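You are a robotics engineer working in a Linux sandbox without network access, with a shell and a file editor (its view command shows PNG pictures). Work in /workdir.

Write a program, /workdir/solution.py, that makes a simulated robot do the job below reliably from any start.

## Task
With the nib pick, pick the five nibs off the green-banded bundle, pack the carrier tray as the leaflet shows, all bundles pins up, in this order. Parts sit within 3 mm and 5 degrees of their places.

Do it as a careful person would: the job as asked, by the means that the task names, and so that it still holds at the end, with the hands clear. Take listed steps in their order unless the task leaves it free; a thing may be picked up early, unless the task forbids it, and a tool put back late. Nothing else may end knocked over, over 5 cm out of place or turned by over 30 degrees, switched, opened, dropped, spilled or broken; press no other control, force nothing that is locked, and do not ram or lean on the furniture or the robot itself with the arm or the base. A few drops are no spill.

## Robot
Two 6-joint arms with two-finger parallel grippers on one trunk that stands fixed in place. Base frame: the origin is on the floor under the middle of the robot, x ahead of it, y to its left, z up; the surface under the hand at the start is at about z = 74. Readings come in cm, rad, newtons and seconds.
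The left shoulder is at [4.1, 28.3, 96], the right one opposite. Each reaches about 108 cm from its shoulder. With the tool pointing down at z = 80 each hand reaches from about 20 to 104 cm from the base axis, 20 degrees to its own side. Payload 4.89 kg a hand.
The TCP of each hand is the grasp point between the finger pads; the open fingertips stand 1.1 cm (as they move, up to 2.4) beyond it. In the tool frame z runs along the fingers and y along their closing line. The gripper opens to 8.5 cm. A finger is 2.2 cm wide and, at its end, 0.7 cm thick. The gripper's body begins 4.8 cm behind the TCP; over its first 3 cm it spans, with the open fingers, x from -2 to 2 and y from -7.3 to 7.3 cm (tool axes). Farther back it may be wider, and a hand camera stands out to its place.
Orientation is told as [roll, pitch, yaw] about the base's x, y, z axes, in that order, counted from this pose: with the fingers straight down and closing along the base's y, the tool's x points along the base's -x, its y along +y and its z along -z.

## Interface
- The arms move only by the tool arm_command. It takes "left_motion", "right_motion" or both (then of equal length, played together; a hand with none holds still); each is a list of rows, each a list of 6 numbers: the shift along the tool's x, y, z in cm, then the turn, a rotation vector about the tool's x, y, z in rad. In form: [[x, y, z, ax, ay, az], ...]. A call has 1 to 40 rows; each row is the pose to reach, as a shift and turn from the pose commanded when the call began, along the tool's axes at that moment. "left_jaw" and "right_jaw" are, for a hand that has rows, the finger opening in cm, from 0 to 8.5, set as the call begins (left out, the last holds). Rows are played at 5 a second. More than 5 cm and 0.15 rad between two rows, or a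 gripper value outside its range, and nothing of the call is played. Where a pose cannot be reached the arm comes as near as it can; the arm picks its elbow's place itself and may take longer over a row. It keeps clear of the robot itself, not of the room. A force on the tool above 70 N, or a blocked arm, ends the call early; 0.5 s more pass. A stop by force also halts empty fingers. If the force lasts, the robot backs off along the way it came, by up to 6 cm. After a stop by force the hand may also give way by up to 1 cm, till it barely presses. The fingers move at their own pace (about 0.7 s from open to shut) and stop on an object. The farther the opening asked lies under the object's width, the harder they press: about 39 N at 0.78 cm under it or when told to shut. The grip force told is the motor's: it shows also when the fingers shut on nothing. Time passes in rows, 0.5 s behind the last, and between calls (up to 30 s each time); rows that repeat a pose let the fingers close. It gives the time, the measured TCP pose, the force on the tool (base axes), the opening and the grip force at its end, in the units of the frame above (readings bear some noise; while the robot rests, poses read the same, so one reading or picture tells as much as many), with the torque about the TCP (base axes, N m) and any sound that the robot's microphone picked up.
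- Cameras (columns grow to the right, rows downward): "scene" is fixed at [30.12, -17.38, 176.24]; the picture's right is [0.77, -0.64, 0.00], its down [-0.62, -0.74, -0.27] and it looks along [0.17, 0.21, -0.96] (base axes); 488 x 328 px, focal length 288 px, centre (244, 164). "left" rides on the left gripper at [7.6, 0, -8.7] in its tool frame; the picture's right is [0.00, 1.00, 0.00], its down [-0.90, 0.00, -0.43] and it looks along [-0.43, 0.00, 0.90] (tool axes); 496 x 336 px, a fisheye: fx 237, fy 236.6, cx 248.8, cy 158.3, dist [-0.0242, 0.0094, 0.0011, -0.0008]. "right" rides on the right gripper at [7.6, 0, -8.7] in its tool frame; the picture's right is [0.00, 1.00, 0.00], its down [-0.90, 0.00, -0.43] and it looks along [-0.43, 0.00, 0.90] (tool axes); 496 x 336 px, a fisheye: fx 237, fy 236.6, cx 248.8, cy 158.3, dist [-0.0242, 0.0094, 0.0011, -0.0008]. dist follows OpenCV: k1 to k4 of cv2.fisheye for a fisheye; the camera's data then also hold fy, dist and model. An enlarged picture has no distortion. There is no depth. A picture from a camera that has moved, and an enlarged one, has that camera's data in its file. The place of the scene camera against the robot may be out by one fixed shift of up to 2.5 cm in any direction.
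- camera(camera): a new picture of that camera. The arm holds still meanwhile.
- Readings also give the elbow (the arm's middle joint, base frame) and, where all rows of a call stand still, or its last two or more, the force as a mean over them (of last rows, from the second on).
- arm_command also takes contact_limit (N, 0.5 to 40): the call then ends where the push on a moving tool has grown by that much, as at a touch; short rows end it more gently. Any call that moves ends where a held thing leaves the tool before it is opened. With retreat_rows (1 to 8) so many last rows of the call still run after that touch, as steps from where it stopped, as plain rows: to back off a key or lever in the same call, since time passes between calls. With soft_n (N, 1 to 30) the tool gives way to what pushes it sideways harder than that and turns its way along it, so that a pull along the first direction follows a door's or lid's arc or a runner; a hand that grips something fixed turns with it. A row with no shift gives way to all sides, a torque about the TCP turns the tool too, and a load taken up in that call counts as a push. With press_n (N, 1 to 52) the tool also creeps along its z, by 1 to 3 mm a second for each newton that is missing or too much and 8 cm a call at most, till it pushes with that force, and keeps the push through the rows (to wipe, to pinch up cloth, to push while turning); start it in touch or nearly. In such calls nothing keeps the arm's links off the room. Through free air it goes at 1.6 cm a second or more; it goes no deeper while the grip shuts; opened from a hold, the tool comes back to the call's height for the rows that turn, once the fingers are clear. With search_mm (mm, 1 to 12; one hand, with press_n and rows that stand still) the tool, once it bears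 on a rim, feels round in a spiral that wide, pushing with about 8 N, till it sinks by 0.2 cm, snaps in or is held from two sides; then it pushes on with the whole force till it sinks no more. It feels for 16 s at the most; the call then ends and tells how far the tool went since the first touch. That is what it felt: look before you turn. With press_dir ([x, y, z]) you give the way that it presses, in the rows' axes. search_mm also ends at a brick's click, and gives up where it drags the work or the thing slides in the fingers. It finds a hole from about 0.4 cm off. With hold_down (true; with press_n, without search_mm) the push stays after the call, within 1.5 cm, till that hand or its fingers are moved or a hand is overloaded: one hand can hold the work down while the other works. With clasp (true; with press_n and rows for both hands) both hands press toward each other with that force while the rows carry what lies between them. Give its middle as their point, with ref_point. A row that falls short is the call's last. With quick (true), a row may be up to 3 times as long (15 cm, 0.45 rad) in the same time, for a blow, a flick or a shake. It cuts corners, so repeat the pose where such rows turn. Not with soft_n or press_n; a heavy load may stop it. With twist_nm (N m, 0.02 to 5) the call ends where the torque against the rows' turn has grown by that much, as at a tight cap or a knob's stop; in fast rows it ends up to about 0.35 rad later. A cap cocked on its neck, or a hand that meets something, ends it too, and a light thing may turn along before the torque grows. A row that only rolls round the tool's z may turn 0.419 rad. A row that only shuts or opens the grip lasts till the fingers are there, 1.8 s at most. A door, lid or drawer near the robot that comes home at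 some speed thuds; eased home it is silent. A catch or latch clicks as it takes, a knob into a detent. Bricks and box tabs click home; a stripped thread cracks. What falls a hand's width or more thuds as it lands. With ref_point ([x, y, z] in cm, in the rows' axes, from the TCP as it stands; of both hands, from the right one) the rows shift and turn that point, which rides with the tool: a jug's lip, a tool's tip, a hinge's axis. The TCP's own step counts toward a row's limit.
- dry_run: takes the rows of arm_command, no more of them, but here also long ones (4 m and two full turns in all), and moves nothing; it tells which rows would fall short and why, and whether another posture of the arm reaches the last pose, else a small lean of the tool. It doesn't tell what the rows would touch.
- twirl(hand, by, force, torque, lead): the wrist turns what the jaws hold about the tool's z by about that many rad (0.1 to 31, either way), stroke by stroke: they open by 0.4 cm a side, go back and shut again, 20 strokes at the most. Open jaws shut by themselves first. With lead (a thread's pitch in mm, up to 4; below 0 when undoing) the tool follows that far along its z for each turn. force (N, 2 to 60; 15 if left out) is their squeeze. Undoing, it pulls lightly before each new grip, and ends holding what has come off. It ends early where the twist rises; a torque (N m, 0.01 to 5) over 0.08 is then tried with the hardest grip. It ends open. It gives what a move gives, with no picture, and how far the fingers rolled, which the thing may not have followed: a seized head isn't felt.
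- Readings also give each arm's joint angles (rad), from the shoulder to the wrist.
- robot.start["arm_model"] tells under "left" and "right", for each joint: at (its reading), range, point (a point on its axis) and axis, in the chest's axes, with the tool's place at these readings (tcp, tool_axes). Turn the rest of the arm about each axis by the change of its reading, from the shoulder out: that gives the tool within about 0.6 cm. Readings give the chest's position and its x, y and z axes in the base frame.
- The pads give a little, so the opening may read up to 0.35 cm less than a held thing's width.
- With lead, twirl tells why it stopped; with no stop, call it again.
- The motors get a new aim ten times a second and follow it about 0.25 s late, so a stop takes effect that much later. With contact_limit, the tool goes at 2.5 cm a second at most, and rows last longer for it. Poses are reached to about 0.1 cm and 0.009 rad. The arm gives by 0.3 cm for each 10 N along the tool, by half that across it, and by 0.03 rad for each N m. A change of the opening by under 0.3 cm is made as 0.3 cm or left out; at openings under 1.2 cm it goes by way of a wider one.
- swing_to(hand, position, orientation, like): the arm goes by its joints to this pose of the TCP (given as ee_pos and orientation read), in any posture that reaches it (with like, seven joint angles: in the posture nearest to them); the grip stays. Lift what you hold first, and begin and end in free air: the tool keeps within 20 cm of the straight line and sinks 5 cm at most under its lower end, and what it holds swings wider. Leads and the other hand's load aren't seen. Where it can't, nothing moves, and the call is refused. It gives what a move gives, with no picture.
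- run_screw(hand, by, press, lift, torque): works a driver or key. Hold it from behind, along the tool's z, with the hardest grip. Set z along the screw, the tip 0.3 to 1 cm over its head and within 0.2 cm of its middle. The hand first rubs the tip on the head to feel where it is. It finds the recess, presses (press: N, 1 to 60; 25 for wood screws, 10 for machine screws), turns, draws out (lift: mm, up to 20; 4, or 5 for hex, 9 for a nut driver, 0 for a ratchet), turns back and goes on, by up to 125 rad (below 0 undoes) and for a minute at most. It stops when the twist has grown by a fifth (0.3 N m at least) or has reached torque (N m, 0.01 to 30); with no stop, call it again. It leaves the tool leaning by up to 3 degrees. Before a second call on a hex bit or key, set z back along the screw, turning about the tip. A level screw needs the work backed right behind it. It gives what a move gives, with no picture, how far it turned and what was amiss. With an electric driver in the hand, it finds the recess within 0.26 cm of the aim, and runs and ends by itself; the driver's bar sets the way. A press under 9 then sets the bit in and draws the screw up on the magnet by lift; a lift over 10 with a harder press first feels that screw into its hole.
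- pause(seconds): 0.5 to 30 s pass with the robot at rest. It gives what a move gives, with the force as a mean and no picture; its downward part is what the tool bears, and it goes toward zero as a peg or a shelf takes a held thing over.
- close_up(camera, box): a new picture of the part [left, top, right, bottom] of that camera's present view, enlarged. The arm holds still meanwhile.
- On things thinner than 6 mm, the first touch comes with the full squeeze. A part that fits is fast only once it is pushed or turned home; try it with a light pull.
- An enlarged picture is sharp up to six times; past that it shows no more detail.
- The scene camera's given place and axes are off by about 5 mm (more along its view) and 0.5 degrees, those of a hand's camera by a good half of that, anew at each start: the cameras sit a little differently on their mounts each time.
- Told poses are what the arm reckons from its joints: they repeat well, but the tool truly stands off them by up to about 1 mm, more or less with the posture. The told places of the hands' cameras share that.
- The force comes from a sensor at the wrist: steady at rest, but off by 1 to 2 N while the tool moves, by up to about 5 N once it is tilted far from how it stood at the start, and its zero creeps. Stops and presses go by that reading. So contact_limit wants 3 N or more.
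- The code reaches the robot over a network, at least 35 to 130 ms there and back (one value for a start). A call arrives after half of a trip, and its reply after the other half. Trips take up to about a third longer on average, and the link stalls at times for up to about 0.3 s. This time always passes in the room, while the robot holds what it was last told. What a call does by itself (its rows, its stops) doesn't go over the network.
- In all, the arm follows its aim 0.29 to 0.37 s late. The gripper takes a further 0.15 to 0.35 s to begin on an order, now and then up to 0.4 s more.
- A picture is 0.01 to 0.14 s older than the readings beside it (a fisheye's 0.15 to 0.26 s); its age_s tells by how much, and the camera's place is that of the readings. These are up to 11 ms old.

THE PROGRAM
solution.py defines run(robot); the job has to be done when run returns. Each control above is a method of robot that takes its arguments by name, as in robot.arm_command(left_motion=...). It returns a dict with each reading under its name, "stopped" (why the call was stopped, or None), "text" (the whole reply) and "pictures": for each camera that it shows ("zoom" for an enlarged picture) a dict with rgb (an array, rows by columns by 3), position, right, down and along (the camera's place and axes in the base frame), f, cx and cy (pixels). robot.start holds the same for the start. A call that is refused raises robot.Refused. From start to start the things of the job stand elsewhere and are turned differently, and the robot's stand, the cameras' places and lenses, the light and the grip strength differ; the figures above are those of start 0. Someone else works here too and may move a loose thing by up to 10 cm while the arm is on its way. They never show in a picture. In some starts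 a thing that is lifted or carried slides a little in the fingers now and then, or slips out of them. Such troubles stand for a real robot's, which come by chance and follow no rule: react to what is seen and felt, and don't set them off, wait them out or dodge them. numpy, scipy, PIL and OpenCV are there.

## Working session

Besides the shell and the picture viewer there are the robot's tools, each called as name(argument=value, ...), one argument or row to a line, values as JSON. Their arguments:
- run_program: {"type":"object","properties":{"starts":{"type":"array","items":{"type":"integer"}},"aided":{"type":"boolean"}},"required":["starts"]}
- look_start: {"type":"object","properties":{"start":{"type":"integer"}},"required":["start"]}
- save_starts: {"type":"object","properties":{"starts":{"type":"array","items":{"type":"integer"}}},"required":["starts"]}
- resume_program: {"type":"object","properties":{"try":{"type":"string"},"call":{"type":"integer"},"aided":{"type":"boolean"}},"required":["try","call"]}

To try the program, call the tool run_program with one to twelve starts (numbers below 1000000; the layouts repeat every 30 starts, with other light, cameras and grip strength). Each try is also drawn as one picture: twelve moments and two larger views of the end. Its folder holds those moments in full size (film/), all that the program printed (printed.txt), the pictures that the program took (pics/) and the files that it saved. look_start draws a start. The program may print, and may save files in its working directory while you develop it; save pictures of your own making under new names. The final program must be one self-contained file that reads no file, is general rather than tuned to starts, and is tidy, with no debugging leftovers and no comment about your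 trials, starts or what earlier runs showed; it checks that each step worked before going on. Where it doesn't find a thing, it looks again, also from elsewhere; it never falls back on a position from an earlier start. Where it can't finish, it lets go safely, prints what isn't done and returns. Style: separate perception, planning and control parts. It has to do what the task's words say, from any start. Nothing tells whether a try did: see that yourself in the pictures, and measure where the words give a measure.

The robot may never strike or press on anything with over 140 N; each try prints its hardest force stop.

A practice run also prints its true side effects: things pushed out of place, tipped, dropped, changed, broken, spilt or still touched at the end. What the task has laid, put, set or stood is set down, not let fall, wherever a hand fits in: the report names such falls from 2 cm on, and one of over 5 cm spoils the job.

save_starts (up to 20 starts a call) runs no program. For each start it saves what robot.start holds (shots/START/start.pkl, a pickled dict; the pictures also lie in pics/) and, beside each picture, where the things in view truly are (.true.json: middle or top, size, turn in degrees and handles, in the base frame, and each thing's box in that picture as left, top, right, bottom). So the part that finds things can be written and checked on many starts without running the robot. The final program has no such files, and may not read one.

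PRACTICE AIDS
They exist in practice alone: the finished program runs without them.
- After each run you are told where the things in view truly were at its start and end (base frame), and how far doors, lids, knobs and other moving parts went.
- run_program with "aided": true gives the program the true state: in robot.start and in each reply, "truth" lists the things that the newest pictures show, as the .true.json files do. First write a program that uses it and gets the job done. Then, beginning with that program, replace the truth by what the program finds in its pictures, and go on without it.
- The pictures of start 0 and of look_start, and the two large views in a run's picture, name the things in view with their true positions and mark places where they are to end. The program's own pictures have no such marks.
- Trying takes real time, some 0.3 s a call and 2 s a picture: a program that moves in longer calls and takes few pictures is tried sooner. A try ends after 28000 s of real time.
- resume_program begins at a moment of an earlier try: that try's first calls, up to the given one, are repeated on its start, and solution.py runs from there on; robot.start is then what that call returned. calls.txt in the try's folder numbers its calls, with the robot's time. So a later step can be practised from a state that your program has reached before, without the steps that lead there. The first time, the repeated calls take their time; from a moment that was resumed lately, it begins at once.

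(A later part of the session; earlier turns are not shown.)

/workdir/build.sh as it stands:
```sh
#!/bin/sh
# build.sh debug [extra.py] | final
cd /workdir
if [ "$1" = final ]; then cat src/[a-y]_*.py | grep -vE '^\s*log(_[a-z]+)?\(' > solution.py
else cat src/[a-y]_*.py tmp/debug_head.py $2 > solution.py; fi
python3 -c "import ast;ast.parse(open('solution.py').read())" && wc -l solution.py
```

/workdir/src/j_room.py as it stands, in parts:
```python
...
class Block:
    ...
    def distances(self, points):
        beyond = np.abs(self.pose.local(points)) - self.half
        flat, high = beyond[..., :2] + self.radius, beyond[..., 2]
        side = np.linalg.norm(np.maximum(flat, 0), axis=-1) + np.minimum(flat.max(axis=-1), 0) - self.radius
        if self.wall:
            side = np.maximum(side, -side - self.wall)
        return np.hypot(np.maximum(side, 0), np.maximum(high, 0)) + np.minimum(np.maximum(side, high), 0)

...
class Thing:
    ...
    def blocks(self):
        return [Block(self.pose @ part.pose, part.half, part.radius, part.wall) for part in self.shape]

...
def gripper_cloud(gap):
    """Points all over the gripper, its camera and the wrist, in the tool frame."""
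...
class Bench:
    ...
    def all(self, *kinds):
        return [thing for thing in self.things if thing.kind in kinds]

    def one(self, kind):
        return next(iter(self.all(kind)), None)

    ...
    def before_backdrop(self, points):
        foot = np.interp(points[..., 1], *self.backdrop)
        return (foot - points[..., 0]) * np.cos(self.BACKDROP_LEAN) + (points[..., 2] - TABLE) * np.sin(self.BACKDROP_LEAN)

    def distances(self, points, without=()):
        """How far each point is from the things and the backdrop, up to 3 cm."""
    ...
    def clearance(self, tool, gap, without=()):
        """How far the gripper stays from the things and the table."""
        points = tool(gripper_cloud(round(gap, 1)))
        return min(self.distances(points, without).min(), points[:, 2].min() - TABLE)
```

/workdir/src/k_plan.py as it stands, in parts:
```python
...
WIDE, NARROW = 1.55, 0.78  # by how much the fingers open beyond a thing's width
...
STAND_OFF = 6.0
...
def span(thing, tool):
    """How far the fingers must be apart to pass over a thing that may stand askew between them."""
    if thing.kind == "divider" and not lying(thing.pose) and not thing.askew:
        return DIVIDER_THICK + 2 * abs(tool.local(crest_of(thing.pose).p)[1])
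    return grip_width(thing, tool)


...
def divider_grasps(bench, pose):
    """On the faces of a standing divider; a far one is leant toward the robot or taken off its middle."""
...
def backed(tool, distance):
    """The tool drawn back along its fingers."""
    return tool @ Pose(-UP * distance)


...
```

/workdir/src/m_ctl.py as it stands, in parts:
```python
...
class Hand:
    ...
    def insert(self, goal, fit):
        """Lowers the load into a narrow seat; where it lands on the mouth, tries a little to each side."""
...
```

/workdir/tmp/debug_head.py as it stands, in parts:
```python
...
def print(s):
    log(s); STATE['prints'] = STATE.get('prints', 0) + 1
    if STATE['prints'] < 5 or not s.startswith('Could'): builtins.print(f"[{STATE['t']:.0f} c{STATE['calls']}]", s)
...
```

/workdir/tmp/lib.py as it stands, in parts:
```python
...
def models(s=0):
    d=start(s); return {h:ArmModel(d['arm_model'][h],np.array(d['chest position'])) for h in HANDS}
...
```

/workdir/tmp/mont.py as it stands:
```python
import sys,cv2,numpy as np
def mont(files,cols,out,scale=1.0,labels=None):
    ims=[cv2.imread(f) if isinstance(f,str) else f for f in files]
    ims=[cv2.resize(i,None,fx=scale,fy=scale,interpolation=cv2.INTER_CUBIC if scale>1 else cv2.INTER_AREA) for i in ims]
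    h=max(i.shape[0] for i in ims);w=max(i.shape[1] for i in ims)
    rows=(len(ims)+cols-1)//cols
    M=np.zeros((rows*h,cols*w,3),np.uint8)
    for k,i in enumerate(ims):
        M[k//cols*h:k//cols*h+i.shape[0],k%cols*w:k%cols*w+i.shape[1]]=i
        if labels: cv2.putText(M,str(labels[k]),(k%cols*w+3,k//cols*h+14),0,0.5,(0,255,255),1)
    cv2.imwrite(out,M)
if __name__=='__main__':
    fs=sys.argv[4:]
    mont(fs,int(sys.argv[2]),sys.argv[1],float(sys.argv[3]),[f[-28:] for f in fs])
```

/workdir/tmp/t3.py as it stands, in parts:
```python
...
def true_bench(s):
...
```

```bash
cd /workdir && cat > tmp/w2.py <<'EOF'
import sys; sys.path.insert(0,'tmp')
from t3 import *
A=models(0); arm=A['left']
for s in (6,19):
    b,pk=true_bench(s); print(s,pk,b.one('rack').pose.p,[d.pose.p for d in b.all('divider')])
    d=max(b.all('divider'),key=lambda d:d.pose.p[0])
    for cost,tool in sorted(divider_grasps(b,d.pose),key=lambda g:g[0]):
        ease=min(arm.ease(tool),arm.ease(backed(tool,2.5)))
        if ease<0.02: continue
        rooms=[]
        for opening in span(d,tool)+np.array([WIDE,NARROW]):
            rooms.append(round(min(b.clearance(backed(tool,k),opening,[d])+k/5 for k in (0,1,2.5,STAND_OFF)),2))
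        pts=tool(gripper_cloud(round(opening,1)))
        who={t.kind+str(round(t.pose.p[0])):round(min(bl.distances(pts).min() for bl in t.blocks()),2) for t in b.all('divider','rack') if t is not d}
        print(round(cost,2),tool.p,tool.R[:,2],round(ease,2),rooms,round(opening,2),{k:float(v) for k,v in who.items() if v<1},round(b.before_backdrop(pts).min(),1))
EOF
python3 tmp/w2.py; cat src/b_parts.py
```

```text
6 [68.  -6.2 75.7] [92. 24. 74.] [array([86.9, 24. , 76.3]), array([100.6,  23.6,  75.9]), array([93.7, 24. , 76.3]), array([97.1, 24. , 76.3])]
0.69 [100.201  23.522  78.642] [ 0.243  0.047 -0.969] 0.21 [np.float64(0.66), np.float64(1.04)] 1.45 {} 10.5
0.69 [100.201  23.522  78.642] [ 0.243  0.047 -0.969] 0.21 [np.float64(0.66), np.float64(1.04)] 1.45 {} 9.9
0.7 [100.377  24.041  77.885] [ 0.191 -0.165 -0.968] 0.18 [np.float64(0.57), np.float64(0.58)] 1.32 {'divider97': 0.58} 10.2
0.7 [100.377  24.041  77.885] [ 0.191 -0.165 -0.968] 0.18 [np.float64(0.57), np.float64(0.58)] 1.32 {'divider97': 0.58} 10.0
0.77 [100.26   24.018  78.625] [ 0.191 -0.165 -0.968] 0.19 [np.float64(0.69), np.float64(1.13)] 1.32 {} 10.6
0.77 [100.26   24.018  78.625] [ 0.191 -0.165 -0.968] 0.19 [np.float64(0.69), np.float64(1.13)] 1.32 {} 10.4
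0.78 [100.383  23.558  77.915] [ 0.243  0.047 -0.969] 0.19 [np.float64(0.55), np.float64(0.67)] 1.45 {'divider97': 0.67} 10.0
0.78 [100.383  23.558  77.915] [ 0.243  0.047 -0.969] 0.19 [np.float64(0.55), np.float64(0.67)] 1.45 {'divider97': 0.67} 9.4
1.26 [100.047  23.492  78.593] [ 0.337  0.065 -0.939] 0.4 [np.float64(0.47), np.float64(0.56)] 1.59 {'divider97': 0.56} 11.3
1.26 [100.047  23.492  78.593] [ 0.337  0.065 -0.939] 0.4 [np.float64(0.47), np.float64(0.56)] 1.59 {'divider97': 0.56} 10.7
1.29 [100.122  23.991  78.596] [ 0.276 -0.149 -0.95 ] 0.38 [np.float64(0.52), np.float64(0.92)] 1.45 {'divider97': 0.92} 11.4
1.29 [100.122  23.991  78.596] [ 0.276 -0.149 -0.95 ] 0.38 [np.float64(0.52), np.float64(0.92)] 1.45 {'divider97': 0.92} 11.3
1.38 [100.304  24.027  77.869] [ 0.276 -0.149 -0.95 ] 0.37 [np.float64(0.45), np.float64(0.29)] 1.45 {'divider97': 0.29} 11.0
1.38 [100.304  24.027  77.869] [ 0.276 -0.149 -0.95 ] 0.37 [np.float64(0.45), np.float64(0.29)] 1.45 {'divider97': 0.29} 10.8
1.54 [100.299  23.542  77.889] [ 0.337  0.065 -0.939] 0.38 [np.float64(0.25), np.float64(0.28)] 1.59 {'divider97': 0.28} 10.8
1.54 [100.299  23.542  77.889] [ 0.337  0.065 -0.939] 0.39 [np.float64(0.25), np.float64(0.28)] 1.59 {'divider97': 0.28} 10.2
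1.86 [99.972 23.962 78.549] [ 0.368 -0.131 -0.921] 0.53 [np.float64(0.29), np.float64(0.45)] 1.59 {'divider97': 0.45} 12.3
1.86 [100.154  23.029  78.549] [ 0.292  0.259 -0.921] 0.18 [np.float64(0.53), np.float64(0.61)] 1.59 {'divider97': 0.61} 7.3
1.86 [100.154  23.029  78.549] [ 0.292  0.259 -0.921] 0.19 [np.float64(0.53), np.float64(0.61)] 1.59 {'divider97': 0.61} 7.3
1.86 [99.972 23.962 78.549] [ 0.368 -0.131 -0.921] 0.53 [np.float64(0.29), np.float64(0.45)] 1.59 {'divider97': 0.45} 12.2
2.14 [100.225  24.011  77.844] [ 0.368 -0.131 -0.921] 0.51 [np.float64(0.12), np.float64(0.44)] 1.59 {'divider97': 0.44} 11.8
2.14 [100.406  23.078  77.844] [ 0.292  0.259 -0.921] 0.15 [np.float64(0.12), np.float64(-0.02)] 1.59 {'divider97': -0.02} 6.8
2.14 [100.406  23.078  77.844] [ 0.292  0.259 -0.921] 0.16 [np.float64(0.12), np.float64(-0.02)] 1.59 {'divider97': -0.02} 6.8
2.14 [100.225  24.011  77.844] [ 0.368 -0.131 -0.921] 0.51 [np.float64(0.12), np.float64(0.44)] 1.59 {'divider97': 0.44} 11.7
19 [68.  -1.2 75.7] [92. 29. 74.] [array([85.6, 27.7, 75.9]), array([101.8,  26.1,  75.9]), array([93.7, 29. , 76.3]), array([97.1, 29. , 76.3])]
0.69 [101.411  26.219  78.642] [ 0.237 -0.072 -0.969] 0.17 [np.float64(1.25), np.float64(1.33)] 1.45 {} 3.6
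0.69 [101.411  26.219  78.642] [ 0.237 -0.072 -0.969] 0.17 [np.float64(1.25), np.float64(1.33)] 1.45 {} 3.6
0.78 [101.589  26.165  77.915] [ 0.237 -0.072 -0.969] 0.15 [np.float64(0.53), np.float64(0.6)] 1.45 {'divider97': 0.6} 3.1
0.78 [101.589  26.165  77.915] [ 0.237 -0.072 -0.969] 0.15 [np.float64(0.53), np.float64(0.6)] 1.45 {'divider97': 0.6} 3.1
1.26 [101.261  26.265  78.593] [ 0.328 -0.1   -0.939] 0.39 [np.float64(0.72), np.float64(0.83)] 1.59 {'divider97': 0.83} 3.6
1.26 [101.261  26.265  78.593] [ 0.328 -0.1   -0.939] 0.39 [np.float64(0.72), np.float64(0.83)] 1.59 {'divider97': 0.83} 3.6
1.29 [101.562  26.67   78.596] [ 0.174 -0.261 -0.95 ] 0.03 [np.float64(1.07), np.float64(1.31)] 1.45 {} 3.5
1.29 [101.284  25.761  78.596] [ 0.29   0.119 -0.95 ] 0.22 [np.float64(0.95), np.float64(0.9)] 1.45 {'divider97': 0.9} 3.6
1.29 [101.284  25.761  78.596] [ 0.29   0.119 -0.95 ] 0.22 [np.float64(0.95), np.float64(0.9)] 1.45 {'divider97': 0.9} 3.6
1.29 [101.562  26.67   78.596] [ 0.174 -0.261 -0.95 ] 0.03 [np.float64(1.07), np.float64(1.31)] 1.45 {} 3.5
1.38 [101.461  25.706  77.869] [ 0.29   0.119 -0.95 ] 0.2 [np.float64(0.31), np.float64(0.16)] 1.45 {'divider97': 0.16} 3.1
1.38 [101.461  25.706  77.869] [ 0.29   0.119 -0.95 ] 0.2 [np.float64(0.31), np.float64(0.16)] 1.45 {'divider97': 0.16} 3.1
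1.54 [101.507  26.19   77.889] [ 0.328 -0.1   -0.939] 0.37 [np.float64(0.02), np.float64(0.18)] 1.59 {'divider97': 0.18} 3.1
1.54 [101.507  26.19   77.889] [ 0.328 -0.1   -0.939] 0.37 [np.float64(0.02), np.float64(0.18)] 1.59 {'divider97': 0.18} 3.1
1.86 [101.416  26.715  78.549] [ 0.263 -0.288 -0.921] 0.32 [np.float64(0.48), np.float64(0.77)] 1.59 {'divider97': 0.77} 3.6
1.86 [101.138  25.805  78.549] [ 0.379  0.092 -0.921] 0.42 [np.float64(0.53), np.float64(0.6)] 1.59 {'divider97': 0.6} 3.6
1.86 [101.138  25.805  78.549] [ 0.379  0.092 -0.921] 0.42 [np.float64(0.53), np.float64(0.6)] 1.59 {'divider97': 0.6} 3.6
1.86 [101.416  26.715  78.549] [ 0.263 -0.288 -0.921] 0.32 [np.float64(0.48), np.float64(0.77)] 1.59 {'divider97': 0.77} 3.6
2.14 [101.662  26.639  77.844] [ 0.263 -0.288 -0.921] 0.29 [np.float64(0.04), np.float64(0.4)] 1.59 {'divider97': 0.4} 3.1
2.14 [101.384  25.73   77.844] [ 0.379  0.092 -0.921] 0.4 [np.float64(-0.11), np.float64(0.05)] 1.59 {'divider97': 0.05} 3.1
2.14 [101.384  25.73   77.844] [ 0.379  0.092 -0.921] 0.4 [np.float64(-0.11), np.float64(0.05)] 1.59 {'divider97': 0.05} 3.1
2.14 [101.662  26.639  77.844] [ 0.263 -0.288 -0.921] 0.29 [np.float64(0.04), np.float64(0.4)] 1.59 {'divider97': 0.4} 3.1


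# ------------------------------------------------------------------- shapes

def box(half_x, half_y, low, high, x=0.0, y=0.0):
    return np.array([[x + sx * half_x, y + sy * half_y, z]
                     for z in (low, high) for sx in (-1, 1) for sy in (-1, 1)])


def ring(radius, z, count=24):
    angles = np.arange(count) * 2 * np.pi / count
    return np.column_stack([radius * np.cos(angles), radius * np.sin(angles), np.full(count, z)])


def cylinder(radius, low, high):
    return np.vstack([ring(radius, low), ring(radius, high)])


def rounded(half_x, half_y, radius, z):
    return np.vstack([ring(radius, z, 16) + [sx * (half_x - radius), sy * (half_y - radius), 0]
                      for sx in (-1, 1) for sy in (-1, 1)])


def fingertip(gap):
    """How far the fingertips stand beyond the TCP at an opening."""
    return -3.29 + np.sqrt(32.5 - (gap / 2 - 0.6) ** 2)


def gripper_solids(gap):
    """Fingers, links and palm as convex solids in the tool frame."""
    half, tip, knuckle = gap / 2, fingertip(gap), 6.3 + gap / 7.5
    finger = [(half, tip), (half + 0.7, tip), (half + 1.25, tip - 0.7), (half + 1.25, tip - 4.1), (half, tip - 4.1)]
    links = [(half - 0.05, tip - 3.9), (half + 3.1, tip - 4.3), (knuckle, -6.5), (knuckle, -9.3), (0.2, -8.0)]
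    palm = [(0, -4.8), (2.0, -4.9), (4.1, -8.0), (0, -9.5)]
    return [np.array([[x, side * y, z] for y, z in profile for x in (-depth, depth)])
            for profile, depth in ((finger, 1.1), (links, 1.9), (palm, 2.0)) for side in (-1, 1)]


TRAY_PARTS = [box(7.95, 7.95, 0, 2.85), box(8.4, 8.4, 2.85, 3.23), box(7.86, 7.86, 3.23, 4.35)]
TRAY_FLOOR, TRAY_RIM, TRAY_LEDGE, CELL = 0.4, 4.35, 3.23, 5.0
BIN_HALF, BIN_RIM, BIN_FLOOR = np.array([9.55, 13.08]), 2.2, 0.3
BIN_PARTS = [np.vstack([rounded(*BIN_HALF, 3.0, 1.69), rounded(*BIN_HALF - 0.2, 2.8, BIN_RIM)])]

BAND, CORE, RIM, PINS = 2.95, 5.68, 6.0, 6.77
BUNDLES = ("bundle", "green bundle")
FIFTH = 2 * np.pi / 5
WEDGE = np.array([[0.24, 0], [1.65, -1.02], [1.81, -0.5], [1.86, 0], [1.81, 0.5], [1.65, 1.02]])
WEDGES = [np.column_stack([WEDGE, np.full(len(WEDGE), CORE)]) @ about_z(k * FIFTH).T for k in range(5)]

DIVIDER_HALF, DIVIDER_HEIGHT, DIVIDER_THICK, SLOT = 7.6, 3.8, 0.3, 2.5
DIVIDER_CORNERS = [(7.4, 0.0), (7.6, -0.4), (7.6, -3.4), (7.4, -3.8)]  # of one end, from the middle of the upper edge
PLATE = box(DIVIDER_HALF, DIVIDER_THICK / 2, -DIVIDER_HEIGHT / 2, DIVIDER_HEIGHT / 2)
RACK_FLOOR, RACK_PITCH = 0.4, 3.4

PICK_RADIUS, PICK_REST, NEEDLE = 0.55, 1.7, 6.45
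PICK_TAPE = cylinder(0.574, -4.74, 4.15)[:, [2, 0, 1]]
HOOD_HALF, HOOD_ROOF, KNOB_TOP = 8.35, 4.4, 6.5
KNOB = cylinder(1.27, 4.47, 6.3)
PICK_CONE = np.vstack([ring(0.475, 4.15), ring(0.406, 4.94), ring(0.208, 5.62)])[:, [2, 0, 1]]
RIM_OFFSET = 0.095
NIBS = np.array([heading(k * FIFTH) * 1.13 - UP * 0.14 for k in range(5)])
```

```bash
cd /workdir && ls runs/029_start216/pics | tail -12; sed -n 200,230p runs/029_start216/calls.txt | tr '\n' ';'; python3 tmp/mont.py 2>&1 | tail -1; cat runs/029_start216/pics/$(ls runs/029_start216/pics | grep json | tail -1)
```

```text
324_zoom.json
324_zoom.png
326_zoom.json
326_zoom.png
328_zoom.json
328_zoom.png
330_zoom.json
330_zoom.png
332_zoom.json
332_zoom.png
335_zoom.json
335_zoom.png
200 387.3 s arm_command;201 391.4 s arm_command;202 393.2 s arm_command;203 394.5 s arm_command;204 394.6 s close_up;205 394.8 s close_up;206 398.1 s arm_command;207 398.2 s close_up;208 404.3 s arm_command;209 404.4 s close_up;210 406.8 s arm_command;211 406.8 s close_up;212 428.6 s arm_command;213 428.7 s close_up;214 434.9 s arm_command;215 434.9 s close_up;216 436.7 s arm_command;217 436.8 s close_up;218 439.0 s arm_command;219 439.1 s close_up;220 470.4 s arm_command;221 470.5 s close_up;222 476.7 s arm_command;223 476.8 s close_up;224 478.6 s arm_command;225 478.7 s close_up;226 480.9 s arm_command;227 480.9 s close_up;228 511.0 s arm_command;229 511.1 s close_up;230 517.5 s arm_command;IndexError: list index out of range
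{"position": [89.37, 36.9, 98.12], "right": [0.2015, 0.8823, -0.4254], "down": [0.8383, 0.0693, 0.5408], "along": [0.5066, -0.4656, -0.7257], "f": 389.2, "cx": 255.2, "cy": 311.8, "age_s": 0.166}
```

```bash
cd /workdir && ./build.sh debug
```

```text
2903 solution.py
```

run_program(
  starts=[216,222,223,224,225,226,227,228,229,230,231,232],
  aided=true,
)

```text
start 216: the program ran to its end; ended at 988 s after 360 calls; force stops 0; side effects: none; picture: runs/030_start216/film.png
truly, at the start (base frame, cm): nib pick middle [68.0, -6.2, 75.7], turned -90.0 degrees; green-banded bundle middle [67.7, 8.8, 76.0], turned 161.0 degrees; carrier tray middle [82.3, 2.3, 76.2], turned -87.0 degrees; slotted divider middle [86.9, 24.0, 76.3], turned -90.0 degrees; slotted divider middle [100.6, 23.6, 75.9], turned -79.0 degrees; slotted divider middle [93.7, 24.0, 76.3], turned -90.0 degrees; slotted divider middle [97.1, 24.0, 76.3], turned -90.0 degrees; picked tube bundle middle [69.4, 34.4, 76.3], turned -81.0 degrees; picked tube bundle middle [77.1, 35.0, 77.7], turned -46.0 degrees; picked tube bundle middle [70.2, 24.0, 76.3], turned 86.0 degrees; picked tube bundle middle [77.9, 24.6, 76.3], turned -88.0 degrees; picked tube bundle middle [67.8, -24.3, 77.7], turned 73.0 degrees; picked tube bundle middle [75.6, -23.8, 76.3], turned 96.0 degrees; picked tube bundle middle [68.5, -34.6, 76.3], turned -84.0 degrees; picked tube bundle middle [76.3, -34.2, 77.7], turned -167.0 degrees; dust hood middle [94.7, -18.8, 77.2], turned -173.0 degrees
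truly, at the end (base frame, cm): nib pick middle [68.1, -6.1, 75.7], turned -89.0 degrees; green-banded bundle middle [66.4, 11.0, 77.4], turned 29.0 degrees; carrier tray middle [79.3, 2.3, 76.2], turned -87.0 degrees; slotted divider middle [79.5, -0.2, 76.3], turned 3.0 degrees; slotted divider middle [100.6, 23.6, 75.9], turned -79.0 degrees; slotted divider middle [93.7, 24.0, 76.3], turned -90.0 degrees; slotted divider middle [97.1, 24.0, 76.3], turned -90.0 degrees; picked tube bundle middle [69.4, 34.4, 76.3], turned -81.0 degrees; picked tube bundle middle [77.1, 35.0, 77.7], turned -46.0 degrees; picked tube bundle middle [70.2, 24.0, 76.3], turned 86.0 degrees; picked tube bundle middle [77.9, 24.6, 76.3], turned -88.0 degrees; picked tube bundle middle [67.8, -24.3, 77.7], turned 73.0 degrees; picked tube bundle middle [75.6, -23.8, 76.3], turned 96.0 degrees; picked tube bundle middle [68.5, -34.6, 76.3], turned -84.0 degrees; picked tube bundle middle [76.3, -34.2, 77.7], turned -167.0 degrees; dust hood middle [94.7, -18.8, 77.2], turned -173.0 degrees
[482 c263] Could not yet fit the dividers: the left hand has no way to grasp the divider.
[496 c271] Could not yet fit the dividers: the left hand has no way to grasp the divider.
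[569 c285] Could not yet fit the dividers: the left hand has no way to grasp the divider.
[644 c299] Could not yet fit the dividers: the left hand has no way to grasp the divider.
[988 c360] Not done: fit the dividers; put the green bundle in the middle; pack the eight other bundles; fit the hood; leave the pick on its rest
[988 c360] real 1232 cpu 424

start 222: the program ran to its end; ended at 1072 s after 524 calls; force stops 0; side effects: none; picture: runs/030_start222/film.png
truly, at the start (base frame, cm): nib pick middle [58.0, -1.2, 75.7], turned -90.0 degrees; green-banded bundle middle [60.8, 10.0, 76.0], turned 159.0 degrees; carrier tray middle [77.3, 5.9, 76.2], turned -93.0 degrees; slotted divider middle [76.9, 29.0, 76.3], turned -90.0 degrees; slotted divider middle [80.3, 29.0, 76.3], turned -90.0 degrees; slotted divider middle [83.8, 29.5, 76.3], turned -90.0 degrees; slotted divider middle [87.1, 29.0, 76.3], turned -90.0 degrees; picked tube bundle middle [59.8, 39.0, 76.3], turned -81.0 degrees; picked tube bundle middle [67.5, 39.6, 77.7], turned -46.0 degrees; picked tube bundle middle [60.6, 28.6, 76.3], turned 86.0 degrees; picked tube bundle middle [68.4, 29.2, 76.3], turned -88.0 degrees; picked tube bundle middle [58.3, -20.8, 77.7], turned 70.0 degrees; picked tube bundle middle [66.1, -20.8, 76.3], turned 93.0 degrees; picked tube bundle middle [58.2, -31.2, 76.3], turned -87.0 degrees; picked tube bundle middle [66.1, -31.2, 77.7], turned -170.0 degrees; dust hood middle [83.4, -16.1, 77.2], turned -88.0 degrees
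truly, at the end (base frame, cm): nib pick middle [58.1, -1.2, 75.7], turned -90.0 degrees; green-banded bundle middle [76.3, 4.4, 77.8], turned -73.0 degrees; carrier tray middle [76.3, 4.4, 76.2], turned -93.0 degrees; slotted divider middle [76.2, 1.8, 76.3], turned 177.0 degrees; slotted divider middle [76.4, 6.8, 76.3], turned 177.0 degrees; slotted divider middle [78.8, 4.2, 76.3], turned 87.0 degrees; slotted divider middle [73.8, 4.4, 76.3], turned 87.0 degrees; picked tube bundle middle [76.5, 9.4, 77.8], turned -45.0 degrees; picked tube bundle middle [71.6, 9.6, 77.8], turned -91.0 degrees; picked tube bundle middle [81.6, 9.2, 77.8], turned -46.0 degrees; picked tube bundle middle [71.3, 4.7, 77.8], turned -45.0 degrees; picked tube bundle middle [76.0, -0.8, 77.8], turned 114.0 degrees; picked tube bundle middle [81.2, 4.0, 77.8], turned 45.0 degrees; picked tube bundle middle [71.0, -0.5, 77.8], turned 44.0 degrees; picked tube bundle middle [81.1, -0.9, 77.8], turned -123.0 degrees; dust hood middle [76.3, 4.4, 80.5], turned -93.0 degrees
[731 c365] Could not yet pack the eight other bundles: the bundle is not where it was.
[1072 c524] The job is done.
[1072 c524] real 826 cpu 38

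start 223: the program ran to its end; ended at 777 s after 288 calls; force stops 0; side effects: none; picture: runs/030_start223/film.png
truly, at the start (base frame, cm): nib pick middle [68.0, -1.2, 75.7], turned -90.0 degrees; green-banded bundle middle [66.4, 10.1, 76.0], turned 152.0 degrees; carrier tray middle [88.5, 3.0, 76.2], turned 92.0 degrees; slotted divider middle [85.5, 29.5, 75.9], turned -89.0 degrees; slotted divider middle [90.3, 29.0, 76.3], turned -90.0 degrees; slotted divider middle [93.7, 29.0, 76.3], turned -90.0 degrees; slotted divider middle [97.1, 29.0, 76.3], turned -90.0 degrees; picked tube bundle middle [67.9, 40.2, 76.3], turned -84.0 degrees; picked tube bundle middle [75.6, 40.5, 77.7], turned -49.0 degrees; picked tube bundle middle [68.1, 29.8, 76.3], turned 83.0 degrees; picked tube bundle middle [75.9, 30.0, 76.3], turned -91.0 degrees; picked tube bundle middle [70.2, -17.7, 77.7], turned 64.0 degrees; picked tube bundle middle [78.0, -18.4, 76.3], turned 87.0 degrees; picked tube bundle middle [69.2, -28.0, 76.3], turned -93.0 degrees; picked tube bundle middle [77.0, -28.7, 77.7], turned -176.0 degrees; dust hood middle [95.5, -18.4, 77.2], turned 99.0 degrees
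truly, at the end (base frame, cm): nib pick middle [68.0, -1.1, 75.7], turned -90.0 degrees; green-banded bundle middle [72.8, 16.6, 77.4], turned -30.0 degrees; carrier tray middle [79.5, 1.5, 76.2], turned 92.0 degrees; slotted divider middle [79.6, -0.9, 76.3], turned 2.0 degrees; slotted divider middle [90.3, 29.0, 76.3], turned -90.0 degrees; slotted divider middle [93.7, 29.0, 76.3], turned -90.0 degrees; slotted divider middle [97.1, 29.0, 76.3], turned -90.0 degrees; picked tube bundle middle [67.9, 40.2, 76.3], turned -84.0 degrees; picked tube bundle middle [75.6, 40.5, 77.7], turned -49.0 degrees; picked tube bundle middle [68.1, 29.8, 76.3], turned 83.0 degrees; picked tube bundle middle [75.9, 30.0, 76.3], turned -91.0 degrees; picked tube bundle middle [70.2, -17.7, 77.7], turned 64.0 degrees; picked tube bundle middle [78.0, -18.4, 76.3], turned 87.0 degrees; picked tube bundle middle [69.2, -28.0, 76.3], turned -93.0 degrees; picked tube bundle middle [77.0, -28.7, 77.7], turned -176.0 degrees; dust hood middle [95.5, -18.4, 77.2], turned 99.0 degrees
[399 c215] Could not yet fit the dividers: there is no way to draw the divider free.
[413 c223] Could not yet fit the dividers: there is no way to draw the divider free.
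[455 c231] Could not yet fit the dividers: there is no way to draw the divider free.
[494 c239] Could not yet fit the dividers: there is no way to draw the divider free.
[777 c288] Not done: fit the dividers; put the green bundle in the middle; pack the eight other bundles; fit the hood; leave the pick on its rest
[777 c288] real 1003 cpu 338

start 224: the program ran to its end; ended at 982 s after 377 calls; force stops 0; side effects: none; picture: runs/030_start224/film.png
truly, at the start (base frame, cm): nib pick middle [58.0, 3.8, 75.7], turned -90.0 degrees; green-banded bundle middle [63.0, 16.1, 76.0], turned 176.0 degrees; carrier tray middle [80.3, 13.1, 76.2], turned 179.0 degrees; slotted divider middle [76.9, 34.0, 76.3], turned -90.0 degrees; slotted divider middle [80.3, 34.0, 76.3], turned -90.0 degrees; slotted divider middle [83.7, 34.0, 76.3], turned -90.0 degrees; slotted divider middle [87.1, 34.0, 76.3], turned -90.0 degrees; picked tube bundle middle [57.9, 43.0, 76.3], turned -82.0 degrees; picked tube bundle middle [65.6, 43.6, 77.7], turned -47.0 degrees; picked tube bundle middle [58.5, 32.7, 76.3], turned 85.0 degrees; picked tube bundle middle [66.3, 33.1, 76.3], turned -89.0 degrees; picked tube bundle middle [60.1, -15.6, 77.7], turned 74.0 degrees; picked tube bundle middle [67.9, -15.0, 76.3], turned 97.0 degrees; picked tube bundle middle [60.8, -25.9, 76.3], turned -83.0 degrees; picked tube bundle middle [68.6, -25.4, 77.7], turned -166.0 degrees; dust hood middle [86.6, -11.4, 77.2], turned 96.0 degrees
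truly, at the end (base frame, cm): nib pick middle [57.9, 3.9, 75.7], turned -90.0 degrees; green-banded bundle middle [62.1, 19.7, 77.4], turned -30.0 degrees; carrier tray middle [73.3, 8.8, 76.2], turned 179.0 degrees; slotted divider middle [73.2, 6.3, 76.3], turned -1.0 degrees; slotted divider middle [73.4, 11.3, 76.3], turned -1.0 degrees; slotted divider middle [75.8, 8.8, 76.3], turned -91.0 degrees; slotted divider middle [85.5, 34.7, 77.7], turned -90.0 degrees; picked tube bundle middle [57.9, 43.0, 76.3], turned -82.0 degrees; picked tube bundle middle [65.6, 43.6, 77.7], turned -47.0 degrees; picked tube bundle middle [58.5, 32.7, 76.3], turned 85.0 degrees; picked tube bundle middle [66.3, 33.1, 76.3], turned -89.0 degrees; picked tube bundle middle [60.1, -15.6, 77.7], turned 74.0 degrees; picked tube bundle middle [67.9, -15.0, 76.3], turned 97.0 degrees; picked tube bundle middle [60.8, -25.9, 76.3], turned -83.0 degrees; picked tube bundle middle [68.6, -25.4, 77.7], turned -166.0 degrees; dust hood middle [86.6, -11.4, 77.2], turned 96.0 degrees
[533 c278] Could not yet fit the dividers: the divider slipped out of the left hand.
[579 c288] Could not yet fit the dividers: the divider is not where it was.
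[624 c298] Could not yet fit the dividers: the divider is not where it was.
[670 c308] Could not yet fit the dividers: the divider is not where it was.
[982 c377] Not done: fit the dividers; put the green bundle in the middle; pack the eight other bundles; fit the hood; leave the pick on its rest
[982 c377] real 1115 cpu 319

start 225: the program ran to its end; ended at 1116 s after 570 calls; force stops 0; side effects: none; picture: runs/030_start225/film.png
truly, at the start (base frame, cm): nib pick middle [58.0, -16.2, 75.7], turned -90.0 degrees; green-banded bundle middle [59.2, -5.0, 76.0], turned 174.0 degrees; carrier tray middle [76.6, -7.4, 76.2], turned 130.0 degrees; slotted divider middle [73.5, 14.6, 74.1], turned -91.0 degrees; slotted divider middle [80.3, 14.0, 76.3], turned -90.0 degrees; slotted divider middle [83.7, 14.0, 76.3], turned -90.0 degrees; slotted divider middle [87.1, 14.0, 76.3], turned -90.0 degrees; picked tube bundle middle [59.0, 28.1, 76.3], turned -92.0 degrees; picked tube bundle middle [66.7, 27.2, 77.7], turned -57.0 degrees; picked tube bundle middle [57.8, 17.8, 76.3], turned 75.0 degrees; picked tube bundle middle [65.6, 16.8, 76.3], turned -99.0 degrees; picked tube bundle middle [56.8, -37.9, 77.7], turned 71.0 degrees; picked tube bundle middle [64.6, -37.6, 76.3], turned 94.0 degrees; picked tube bundle middle [57.0, -48.2, 76.3], turned -86.0 degrees; picked tube bundle middle [64.9, -48.0, 77.7], turned -169.0 degrees; dust hood middle [82.6, -39.2, 77.2], turned -81.0 degrees
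truly, at the end (base frame, cm): nib pick middle [58.0, -16.1, 75.7], turned -90.0 degrees; green-banded bundle middle [76.5, -6.0, 77.8], turned -1.0 degrees; carrier tray middle [76.6, -5.9, 76.2], turned 130.0 degrees; slotted divider middle [78.3, -7.8, 76.3], turned -140.0 degrees; slotted divider middle [75.0, -4.0, 76.3], turned 40.0 degrees; slotted divider middle [78.5, -4.4, 76.3], turned -50.0 degrees; slotted divider middle [74.8, -7.6, 76.3], turned -49.0 degrees; picked tube bundle middle [80.4, -2.7, 77.8], turned -1.0 degrees; picked tube bundle middle [77.2, 1.2, 77.8], turned -53.0 degrees; picked tube bundle middle [73.3, -2.2, 77.8], turned -1.0 degrees; picked tube bundle middle [69.6, -5.4, 77.8], turned 1.0 degrees; picked tube bundle middle [76.1, -13.1, 77.8], turned 72.0 degrees; picked tube bundle middle [83.6, -6.5, 77.8], turned 1.0 degrees; picked tube bundle middle [79.8, -9.8, 77.8], turned -1.0 degrees; picked tube bundle middle [72.9, -9.1, 77.8], turned -169.0 degrees; dust hood middle [76.6, -6.0, 80.5], turned -50.0 degrees
[638 c334] Could not yet pack the eight other bundles: the bundle is not where it was.
[1116 c570] The job is done.
[1116 c570] real 888 cpu 41

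start 226: the program ran to its end; ended at 995 s after 520 calls; force stops 0; side effects: none; picture: runs/030_start226/film.png
truly, at the start (base frame, cm): nib pick middle [63.0, -1.2, 75.7], turned -90.0 degrees; green-banded bundle middle [64.4, 11.1, 76.0], turned -164.0 degrees; carrier tray middle [83.9, 2.7, 76.2], turned 80.0 degrees; slotted divider middle [81.9, 30.1, 76.3], turned -90.0 degrees; slotted divider middle [85.3, 29.0, 76.3], turned -90.0 degrees; slotted divider middle [88.7, 29.0, 76.3], turned -90.0 degrees; slotted divider middle [92.1, 29.0, 76.3], turned -90.0 degrees; picked tube bundle middle [63.7, 37.2, 76.3], turned -85.0 degrees; picked tube bundle middle [71.5, 37.4, 77.7], turned -49.0 degrees; picked tube bundle middle [63.9, 26.8, 76.3], turned 82.0 degrees; picked tube bundle middle [71.7, 26.9, 76.3], turned -92.0 degrees; picked tube bundle middle [62.5, -23.4, 77.7], turned 69.0 degrees; picked tube bundle middle [70.3, -23.4, 76.3], turned 92.0 degrees; picked tube bundle middle [62.4, -33.7, 76.3], turned -88.0 degrees; picked tube bundle middle [70.3, -33.8, 77.7], turned -171.0 degrees; dust hood middle [88.1, -24.2, 77.2], turned -103.0 degrees
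truly, at the end (base frame, cm): nib pick middle [62.9, -1.2, 75.7], turned -90.0 degrees; green-banded bundle middle [78.9, 1.4, 77.8], turned -57.0 degrees; carrier tray middle [78.9, 1.3, 76.2], turned 80.0 degrees; slotted divider middle [81.4, 0.8, 76.3], turned 80.0 degrees; slotted divider middle [76.4, 1.7, 76.3], turned 80.0 degrees; slotted divider middle [79.3, 3.8, 76.3], turned 170.0 degrees; slotted divider middle [78.5, -1.2, 76.3], turned 170.0 degrees; picked tube bundle middle [79.7, 6.3, 77.8], turned -60.0 degrees; picked tube bundle middle [74.9, 7.2, 77.8], turned -110.0 degrees; picked tube bundle middle [84.5, 5.5, 77.8], turned -60.0 degrees; picked tube bundle middle [73.9, 2.3, 77.8], turned -59.0 degrees; picked tube bundle middle [78.0, -3.7, 77.8], turned 99.0 degrees; picked tube bundle middle [83.8, 0.4, 77.8], turned 31.0 degrees; picked tube bundle middle [73.0, -2.9, 77.8], turned 30.0 degrees; picked tube bundle middle [83.0, -4.4, 77.8], turned -142.0 degrees; dust hood middle [78.9, 1.3, 80.5], turned -100.0 degrees
[994 c520] The job is done.
[994 c520] real 772 cpu 35

start 227: the program ran to its end; ended at 1013 s after 522 calls; force stops 0; side effects: none; picture: runs/030_start227/film.png
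truly, at the start (base frame, cm): nib pick middle [68.0, -11.2, 75.7], turned -90.0 degrees; green-banded bundle middle [67.9, 4.0, 76.0], turned 136.0 degrees; carrier tray middle [88.3, -6.9, 76.2], turned -96.0 degrees; slotted divider middle [86.9, 19.0, 76.3], turned -90.0 degrees; slotted divider middle [90.3, 18.8, 76.3], turned -91.0 degrees; slotted divider middle [93.7, 19.0, 76.3], turned -90.0 degrees; slotted divider middle [97.1, 19.0, 76.3], turned -90.0 degrees; picked tube bundle middle [70.4, 30.8, 76.3], turned -97.0 degrees; picked tube bundle middle [78.0, 29.3, 77.7], turned -61.0 degrees; picked tube bundle middle [68.4, 20.6, 76.3], turned 71.0 degrees; picked tube bundle middle [76.1, 19.1, 76.3], turned -103.0 degrees; picked tube bundle middle [71.6, -31.6, 77.7], turned 54.0 degrees; picked tube bundle middle [79.2, -33.7, 76.3], turned 77.0 degrees; picked tube bundle middle [68.9, -41.6, 76.3], turned -103.0 degrees; picked tube bundle middle [76.5, -43.7, 77.7], turned 174.0 degrees; dust hood middle [97.2, -29.7, 77.2], turned -90.0 degrees
truly, at the end (base frame, cm): nib pick middle [68.1, -11.2, 75.7], turned -90.0 degrees; green-banded bundle middle [78.1, -2.3, 77.8], turned -60.0 degrees; carrier tray middle [78.1, -2.3, 76.2], turned -82.0 degrees; slotted divider middle [80.6, -2.0, 76.3], turned -82.0 degrees; slotted divider middle [75.7, -2.7, 76.3], turned -82.0 degrees; slotted divider middle [77.8, 0.1, 76.3], turned 8.0 degrees; slotted divider middle [78.4, -4.8, 76.3], turned 8.0 degrees; picked tube bundle middle [72.4, 1.9, 77.8], turned -29.0 degrees; picked tube bundle middle [82.4, 3.5, 77.8], turned -91.0 degrees; picked tube bundle middle [77.4, 2.6, 77.8], turned -31.0 degrees; picked tube bundle middle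 [83.1, -1.5, 77.8], turned -30.0 degrees; picked tube bundle middle [73.9, -8.0, 77.8], turned 115.0 degrees; picked tube bundle middle [73.2, -3.1, 77.8], turned 58.0 degrees; picked tube bundle middle [83.7, -6.7, 77.8], turned 61.0 degrees; picked tube bundle middle [78.9, -7.2, 77.8], turned -126.0 degrees; dust hood middle [78.1, -2.3, 80.5], turned -82.0 degrees
[1012 c522] The job is done.
[1012 c522] real 801 cpu 37

start 228: the program ran to its end; ended at 981 s after 525 calls; force stops 0; side effects: none; picture: runs/030_start228/film.png
truly, at the start (base frame, cm): nib pick middle [58.0, -6.2, 75.7], turned -90.0 degrees; green-banded bundle middle [63.8, 7.1, 76.0], turned -170.0 degrees; carrier tray middle [81.1, -4.9, 76.2], turned -71.0 degrees; slotted divider middle [90.7, 19.5, 75.9], turned -94.0 degrees; slotted divider middle [80.3, 24.0, 76.3], turned -90.0 degrees; slotted divider middle [83.7, 24.0, 76.3], turned -90.0 degrees; slotted divider middle [87.1, 24.0, 76.3], turned -90.0 degrees; picked tube bundle middle [57.8, 30.6, 76.3], turned -78.0 degrees; picked tube bundle middle [65.4, 31.7, 77.7], turned -43.0 degrees; picked tube bundle middle [59.1, 20.3, 76.3], turned 89.0 degrees; picked tube bundle middle [66.9, 21.3, 76.3], turned -85.0 degrees; picked tube bundle middle [59.2, -28.7, 77.7], turned 69.0 degrees; picked tube bundle middle [67.0, -28.7, 76.3], turned 92.0 degrees; picked tube bundle middle [59.1, -39.0, 76.3], turned -88.0 degrees; picked tube bundle middle [66.9, -39.1, 77.7], turned -171.0 degrees; dust hood middle [84.1, -29.8, 77.2], turned 81.0 degrees
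truly, at the end (base frame, cm): nib pick middle [58.1, -6.2, 75.7], turned -90.0 degrees; green-banded bundle middle [77.9, -3.4, 77.8], turned -28.0 degrees; carrier tray middle [78.1, -3.4, 76.2], turned -71.0 degrees; slotted divider middle [77.2, -1.1, 76.3], turned -161.0 degrees; slotted divider middle [78.9, -5.8, 76.3], turned -161.0 degrees; slotted divider middle [80.4, -2.6, 76.3], turned 110.0 degrees; slotted divider middle [75.7, -4.3, 76.3], turned 110.0 degrees; picked tube bundle middle [76.3, 1.4, 77.8], turned -30.0 degrees; picked tube bundle middle [81.1, 2.9, 77.8], turned -74.0 degrees; picked tube bundle middle [71.7, -0.4, 77.8], turned -28.0 degrees; picked tube bundle middle [82.7, -1.7, 77.8], turned -30.0 degrees; picked tube bundle middle [75.0, -9.9, 77.8], turned 129.0 degrees; picked tube bundle middle [73.3, -5.1, 77.8], turned 62.0 degrees; picked tube bundle middle [84.4, -6.6, 77.8], turned 61.0 degrees; picked tube bundle middle [79.7, -8.1, 77.8], turned -111.0 degrees; dust hood middle [78.0, -3.5, 80.5], turned 109.0 degrees
[981 c525] The job is done.
[981 c525] real 784 cpu 39

start 229: the program ran to its end; ended at 1261 s after 440 calls; force stops 0; side effects: none; picture: runs/030_start229/film.png
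truly, at the start (base frame, cm): nib pick middle [68.0, -1.2, 75.7], turned -90.0 degrees; green-banded bundle middle [68.4, 13.2, 76.0], turned 160.0 degrees; carrier tray middle [97.4, 0.3, 76.2], turned 1.0 degrees; slotted divider middle [85.6, 27.7, 75.9], turned -90.0 degrees; slotted divider middle [101.8, 26.1, 75.9], turned -107.0 degrees; slotted divider middle [93.7, 29.0, 76.3], turned -90.0 degrees; slotted divider middle [97.1, 29.0, 76.3], turned -90.0 degrees; picked tube bundle middle [69.4, 39.5, 76.3], turned -86.0 degrees; picked tube bundle middle [77.1, 39.5, 77.7], turned -50.0 degrees; picked tube bundle middle [69.3, 29.1, 76.3], turned 81.0 degrees; picked tube bundle middle [77.1, 29.0, 76.3], turned -93.0 degrees; picked tube bundle middle [70.1, -17.9, 77.7], turned 69.0 degrees; picked tube bundle middle [77.9, -17.9, 76.3], turned 92.0 degrees; picked tube bundle middle [70.0, -28.3, 76.3], turned -88.0 degrees; picked tube bundle middle [77.9, -28.3, 77.7], turned -171.0 degrees; dust hood middle [95.3, -22.6, 77.2], turned -88.0 degrees
truly, at the end (base frame, cm): nib pick middle [68.0, -1.1, 75.7], turned -90.0 degrees; green-banded bundle middle [73.6, 15.2, 77.4], turned -30.0 degrees; carrier tray middle [79.9, 0.4, 76.2], turned 1.0 degrees; slotted divider middle [79.9, -2.1, 76.3], turned 1.0 degrees; slotted divider middle [101.0, 26.3, 74.1], turned -103.0 degrees; slotted divider middle [79.8, 2.9, 76.3], turned 1.0 degrees; slotted divider middle [82.3, 0.4, 76.3], turned -89.0 degrees; picked tube bundle middle [69.4, 39.5, 76.3], turned -86.0 degrees; picked tube bundle middle [77.1, 39.5, 77.7], turned -50.0 degrees; picked tube bundle middle [69.3, 29.1, 76.3], turned 81.0 degrees; picked tube bundle middle [77.1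, 29.0, 76.3], turned -93.0 degrees; picked tube bundle middle [70.1, -17.9, 77.7], turned 69.0 degrees; picked tube bundle middle [77.9, -17.9, 76.3], turned 92.0 degrees; picked tube bundle middle [70.0, -28.3, 76.3], turned -88.0 degrees; picked tube bundle middle [77.9, -28.3, 77.7], turned -171.0 degrees; dust hood middle [95.3, -22.6, 77.2], turned -88.0 degrees
[399 c211] Could not yet fit the dividers: the divider slipped out of the left hand.
[414 c219] Could not yet fit the dividers: there is no way to draw the divider free.
[452 c227] Could not yet fit the dividers: there is no way to draw the divider free.
[492 c235] Could not yet fit the dividers: there is no way to draw the divider free.
[1261 c440] Not done: fit the dividers; put the green bundle in the middle; pack the eight other bundles; fit the hood; leave the pick on its rest
[1261 c440] real 1476 cpu 545

start 230: the program ran to its end; ended at 987 s after 515 calls; force stops 0; side effects: none; picture: runs/030_start230/film.png
truly, at the start (base frame, cm): nib pick middle [53.0, -16.2, 75.7], turned -90.0 degrees; green-banded bundle middle [51.9, -3.5, 76.0], turned 135.0 degrees; carrier tray middle [76.5, -14.8, 76.2], turned 52.0 degrees; slotted divider middle [68.9, 13.8, 75.9], turned -93.0 degrees; slotted divider middle [75.3, 14.0, 76.3], turned -90.0 degrees; slotted divider middle [78.7, 14.0, 76.3], turned -90.0 degrees; slotted divider middle [82.1, 14.0, 76.3], turned -90.0 degrees; picked tube bundle middle [52.6, 21.0, 76.3], turned -87.0 degrees; picked tube bundle middle [60.4, 20.8, 77.7], turned -52.0 degrees; picked tube bundle middle [52.3, 10.6, 76.3], turned 80.0 degrees; picked tube bundle middle [60.1, 10.4, 76.3], turned -94.0 degrees; picked tube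 bundle middle [53.5, -38.5, 77.7], turned 73.0 degrees; picked tube bundle middle [61.3, -38.1, 76.3], turned 96.0 degrees; picked tube bundle middle [54.0, -48.8, 76.3], turned -84.0 degrees; picked tube bundle middle [61.8, -48.4, 77.7], turned -167.0 degrees; dust hood middle [82.6, -43.8, 77.2], turned -8.0 degrees
truly, at the end (base frame, cm): nib pick middle [53.1, -16.3, 75.7], turned -90.0 degrees; green-banded bundle middle [70.5, -10.1, 77.8], turned -90.0 degrees; carrier tray middle [70.5, -10.2, 76.2], turned 52.0 degrees; slotted divider middle [72.4, -11.7, 76.3], turned 52.0 degrees; slotted divider middle [68.5, -8.7, 76.3], turned -128.0 degrees; slotted divider middle [72.0, -8.3, 76.3], turned -38.0 degrees; slotted divider middle [69.0, -12.2, 76.3], turned -38.0 degrees; picked tube bundle middle [66.6, -7.1, 77.8], turned -89.0 degrees; picked tube bundle middle [69.7, -3.1, 77.8], turned -52.0 degrees; picked tube bundle middle [73.5, -6.3, 77.8], turned 1.0 degrees; picked tube bundle middle [77.4, -9.4, 77.8], turned 2.0 degrees; picked tube bundle middle [71.3, -17.4, 77.8], turned 73.0 degrees; picked tube bundle middle [63.4, -11.1, 77.8], turned 0.0 degrees; picked tube bundle middle [74.4, -13.3, 77.8], turned -31.0 degrees; picked tube bundle middle [67.4, -14.1, 77.8], turned -168.0 degrees; dust hood middle [70.5, -10.3, 80.5], turned 52.0 degrees
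[987 c515] The job is done.
[987 c515] real 775 cpu 36

start 231: the program ran to its end; ended at 987 s after 508 calls; force stops 0; side effects: none; picture: runs/030_start231/film.png
truly, at the start (base frame, cm): nib pick middle [48.0, -6.2, 75.7], turned -90.0 degrees; green-banded bundle middle [53.9, 2.7, 76.0], turned 169.0 degrees; carrier tray middle [75.3, 4.3, 76.2], turned 18.0 degrees; slotted divider middle [66.9, 24.0, 76.3], turned -90.0 degrees; slotted divider middle [70.3, 24.0, 76.3], turned -90.0 degrees; slotted divider middle [73.7, 24.0, 76.3], turned -90.0 degrees; slotted divider middle [77.1, 24.0, 76.3], turned -90.0 degrees; picked tube bundle middle [48.6, 34.5, 76.3], turned -83.0 degrees; picked tube bundle middle [56.3, 34.8, 77.7], turned -48.0 degrees; picked tube bundle middle [48.9, 24.1, 76.3], turned 84.0 degrees; picked tube bundle middle [56.7, 24.4, 76.3], turned -90.0 degrees; picked tube bundle middle [48.6, -25.0, 77.7], turned 79.0 degrees; picked tube bundle middle [56.3, -23.8, 76.3], turned 102.0 degrees; picked tube bundle middle [50.2, -35.2, 76.3], turned -78.0 degrees; picked tube bundle middle [57.9, -34.0, 77.7], turned -161.0 degrees; dust hood middle [76.9, -16.5, 77.2], turned 90.0 degrees
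truly, at the end (base frame, cm): nib pick middle [48.1, -6.1, 75.7], turned -90.0 degrees; green-banded bundle middle [75.3, 4.2, 77.8], turned -28.0 degrees; carrier tray middle [75.3, 4.2, 76.2], turned 18.0 degrees; slotted divider middle [76.1, 1.8, 76.3], turned 17.0 degrees; slotted divider middle [74.6, 6.6, 76.3], turned 17.0 degrees; slotted divider middle [77.8, 4.9, 76.3], turned 108.0 degrees; slotted divider middle [72.9, 3.5, 76.3], turned 108.0 degrees; picked tube bundle middle [73.7, 8.9, 77.8], turned 28.0 degrees; picked tube bundle middle [78.6, 10.5, 77.8], turned -78.0 degrees; picked tube bundle middle [68.9, 7.4, 77.8], turned -1.0 degrees; picked tube bundle middle [80.0, 5.7, 77.8], turned -30.0 degrees; picked tube bundle middle [76.8, -0.7, 77.8], turned 139.0 degrees; picked tube bundle middle [70.5, 2.6, 77.8], turned 61.0 degrees; picked tube bundle middle [81.5, 0.9, 77.8], turned 0.0 degrees; picked tube bundle middle [72.1, -2.1, 77.8], turned -100.0 degrees; dust hood middle [75.3, 4.2, 80.5], turned 108.0 degrees
[731 c382] Could not yet pack the eight other bundles: the bundle is not where it was.
[987 c508] The job is done.
[987 c508] real 791 cpu 38

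start 232: the program ran to its end; ended at 1056 s after 526 calls; force stops 0; side effects: none; picture: runs/030_start232/film.png
truly, at the start (base frame, cm): nib pick middle [58.0, -1.2, 75.7], turned -90.0 degrees; green-banded bundle middle [56.2, 9.3, 76.0], turned -178.0 degrees; carrier tray middle [76.8, 2.3, 76.2], turned 10.0 degrees; slotted divider middle [76.9, 29.0, 76.3], turned -90.0 degrees; slotted divider middle [80.3, 29.0, 76.3], turned -90.0 degrees; slotted divider middle [83.7, 29.0, 76.3], turned -90.0 degrees; slotted divider middle [87.1, 29.0, 76.3], turned -90.0 degrees; picked tube bundle middle [59.9, 38.5, 76.3], turned -83.0 degrees; picked tube bundle middle [67.6, 39.0, 77.7], turned -47.0 degrees; picked tube bundle middle [60.4, 28.2, 76.3], turned 85.0 degrees; picked tube bundle middle [68.2, 28.5, 76.3], turned -90.0 degrees; picked tube bundle middle [63.4, -22.2, 77.7], turned 70.0 degrees; picked tube bundle middle [71.3, -22.0, 76.3], turned 93.0 degrees; picked tube bundle middle [63.5, -32.5, 76.3], turned -87.0 degrees; picked tube bundle middle [71.4, -32.4, 77.7], turned -170.0 degrees; dust hood middle [89.1, -21.7, 77.2], turned 177.0 degrees
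truly, at the end (base frame, cm): nib pick middle [58.0, -1.2, 75.7], turned -90.0 degrees; green-banded bundle middle [76.8, 2.4, 77.8], turned -33.0 degrees; carrier tray middle [76.8, 2.3, 76.2], turned 9.0 degrees; slotted divider middle [77.2, -0.2, 76.3], turned -171.0 degrees; slotted divider middle [76.5, 4.7, 76.3], turned -171.0 degrees; slotted divider middle [79.4, 2.7, 76.3], turned 99.0 degrees; slotted divider middle [74.3, 1.9, 76.3], turned 99.0 degrees; picked tube bundle middle [75.8, 7.2, 77.8], turned -31.0 degrees; picked tube bundle middle [81.0, 8.1, 77.8], turned -77.0 degrees; picked tube bundle middle [70.9, 6.5, 77.8], turned -31.0 degrees; picked tube bundle middle [81.7, 3.2, 77.8], turned -30.0 degrees; picked tube bundle middle [72.8, -3.4, 77.8], turned 131.0 degrees; picked tube bundle middle [71.9, 1.4, 77.8], turned 58.0 degrees; picked tube bundle middle [82.5, -1.9, 77.8], turned 60.0 degrees; picked tube bundle middle [77.6, -2.7, 77.8], turned -109.0 degrees; dust hood middle [76.9, 2.4, 80.5], turned -171.0 degrees
[1056 c526] The job is done.
[1056 c526] real 825 cpu 40
```

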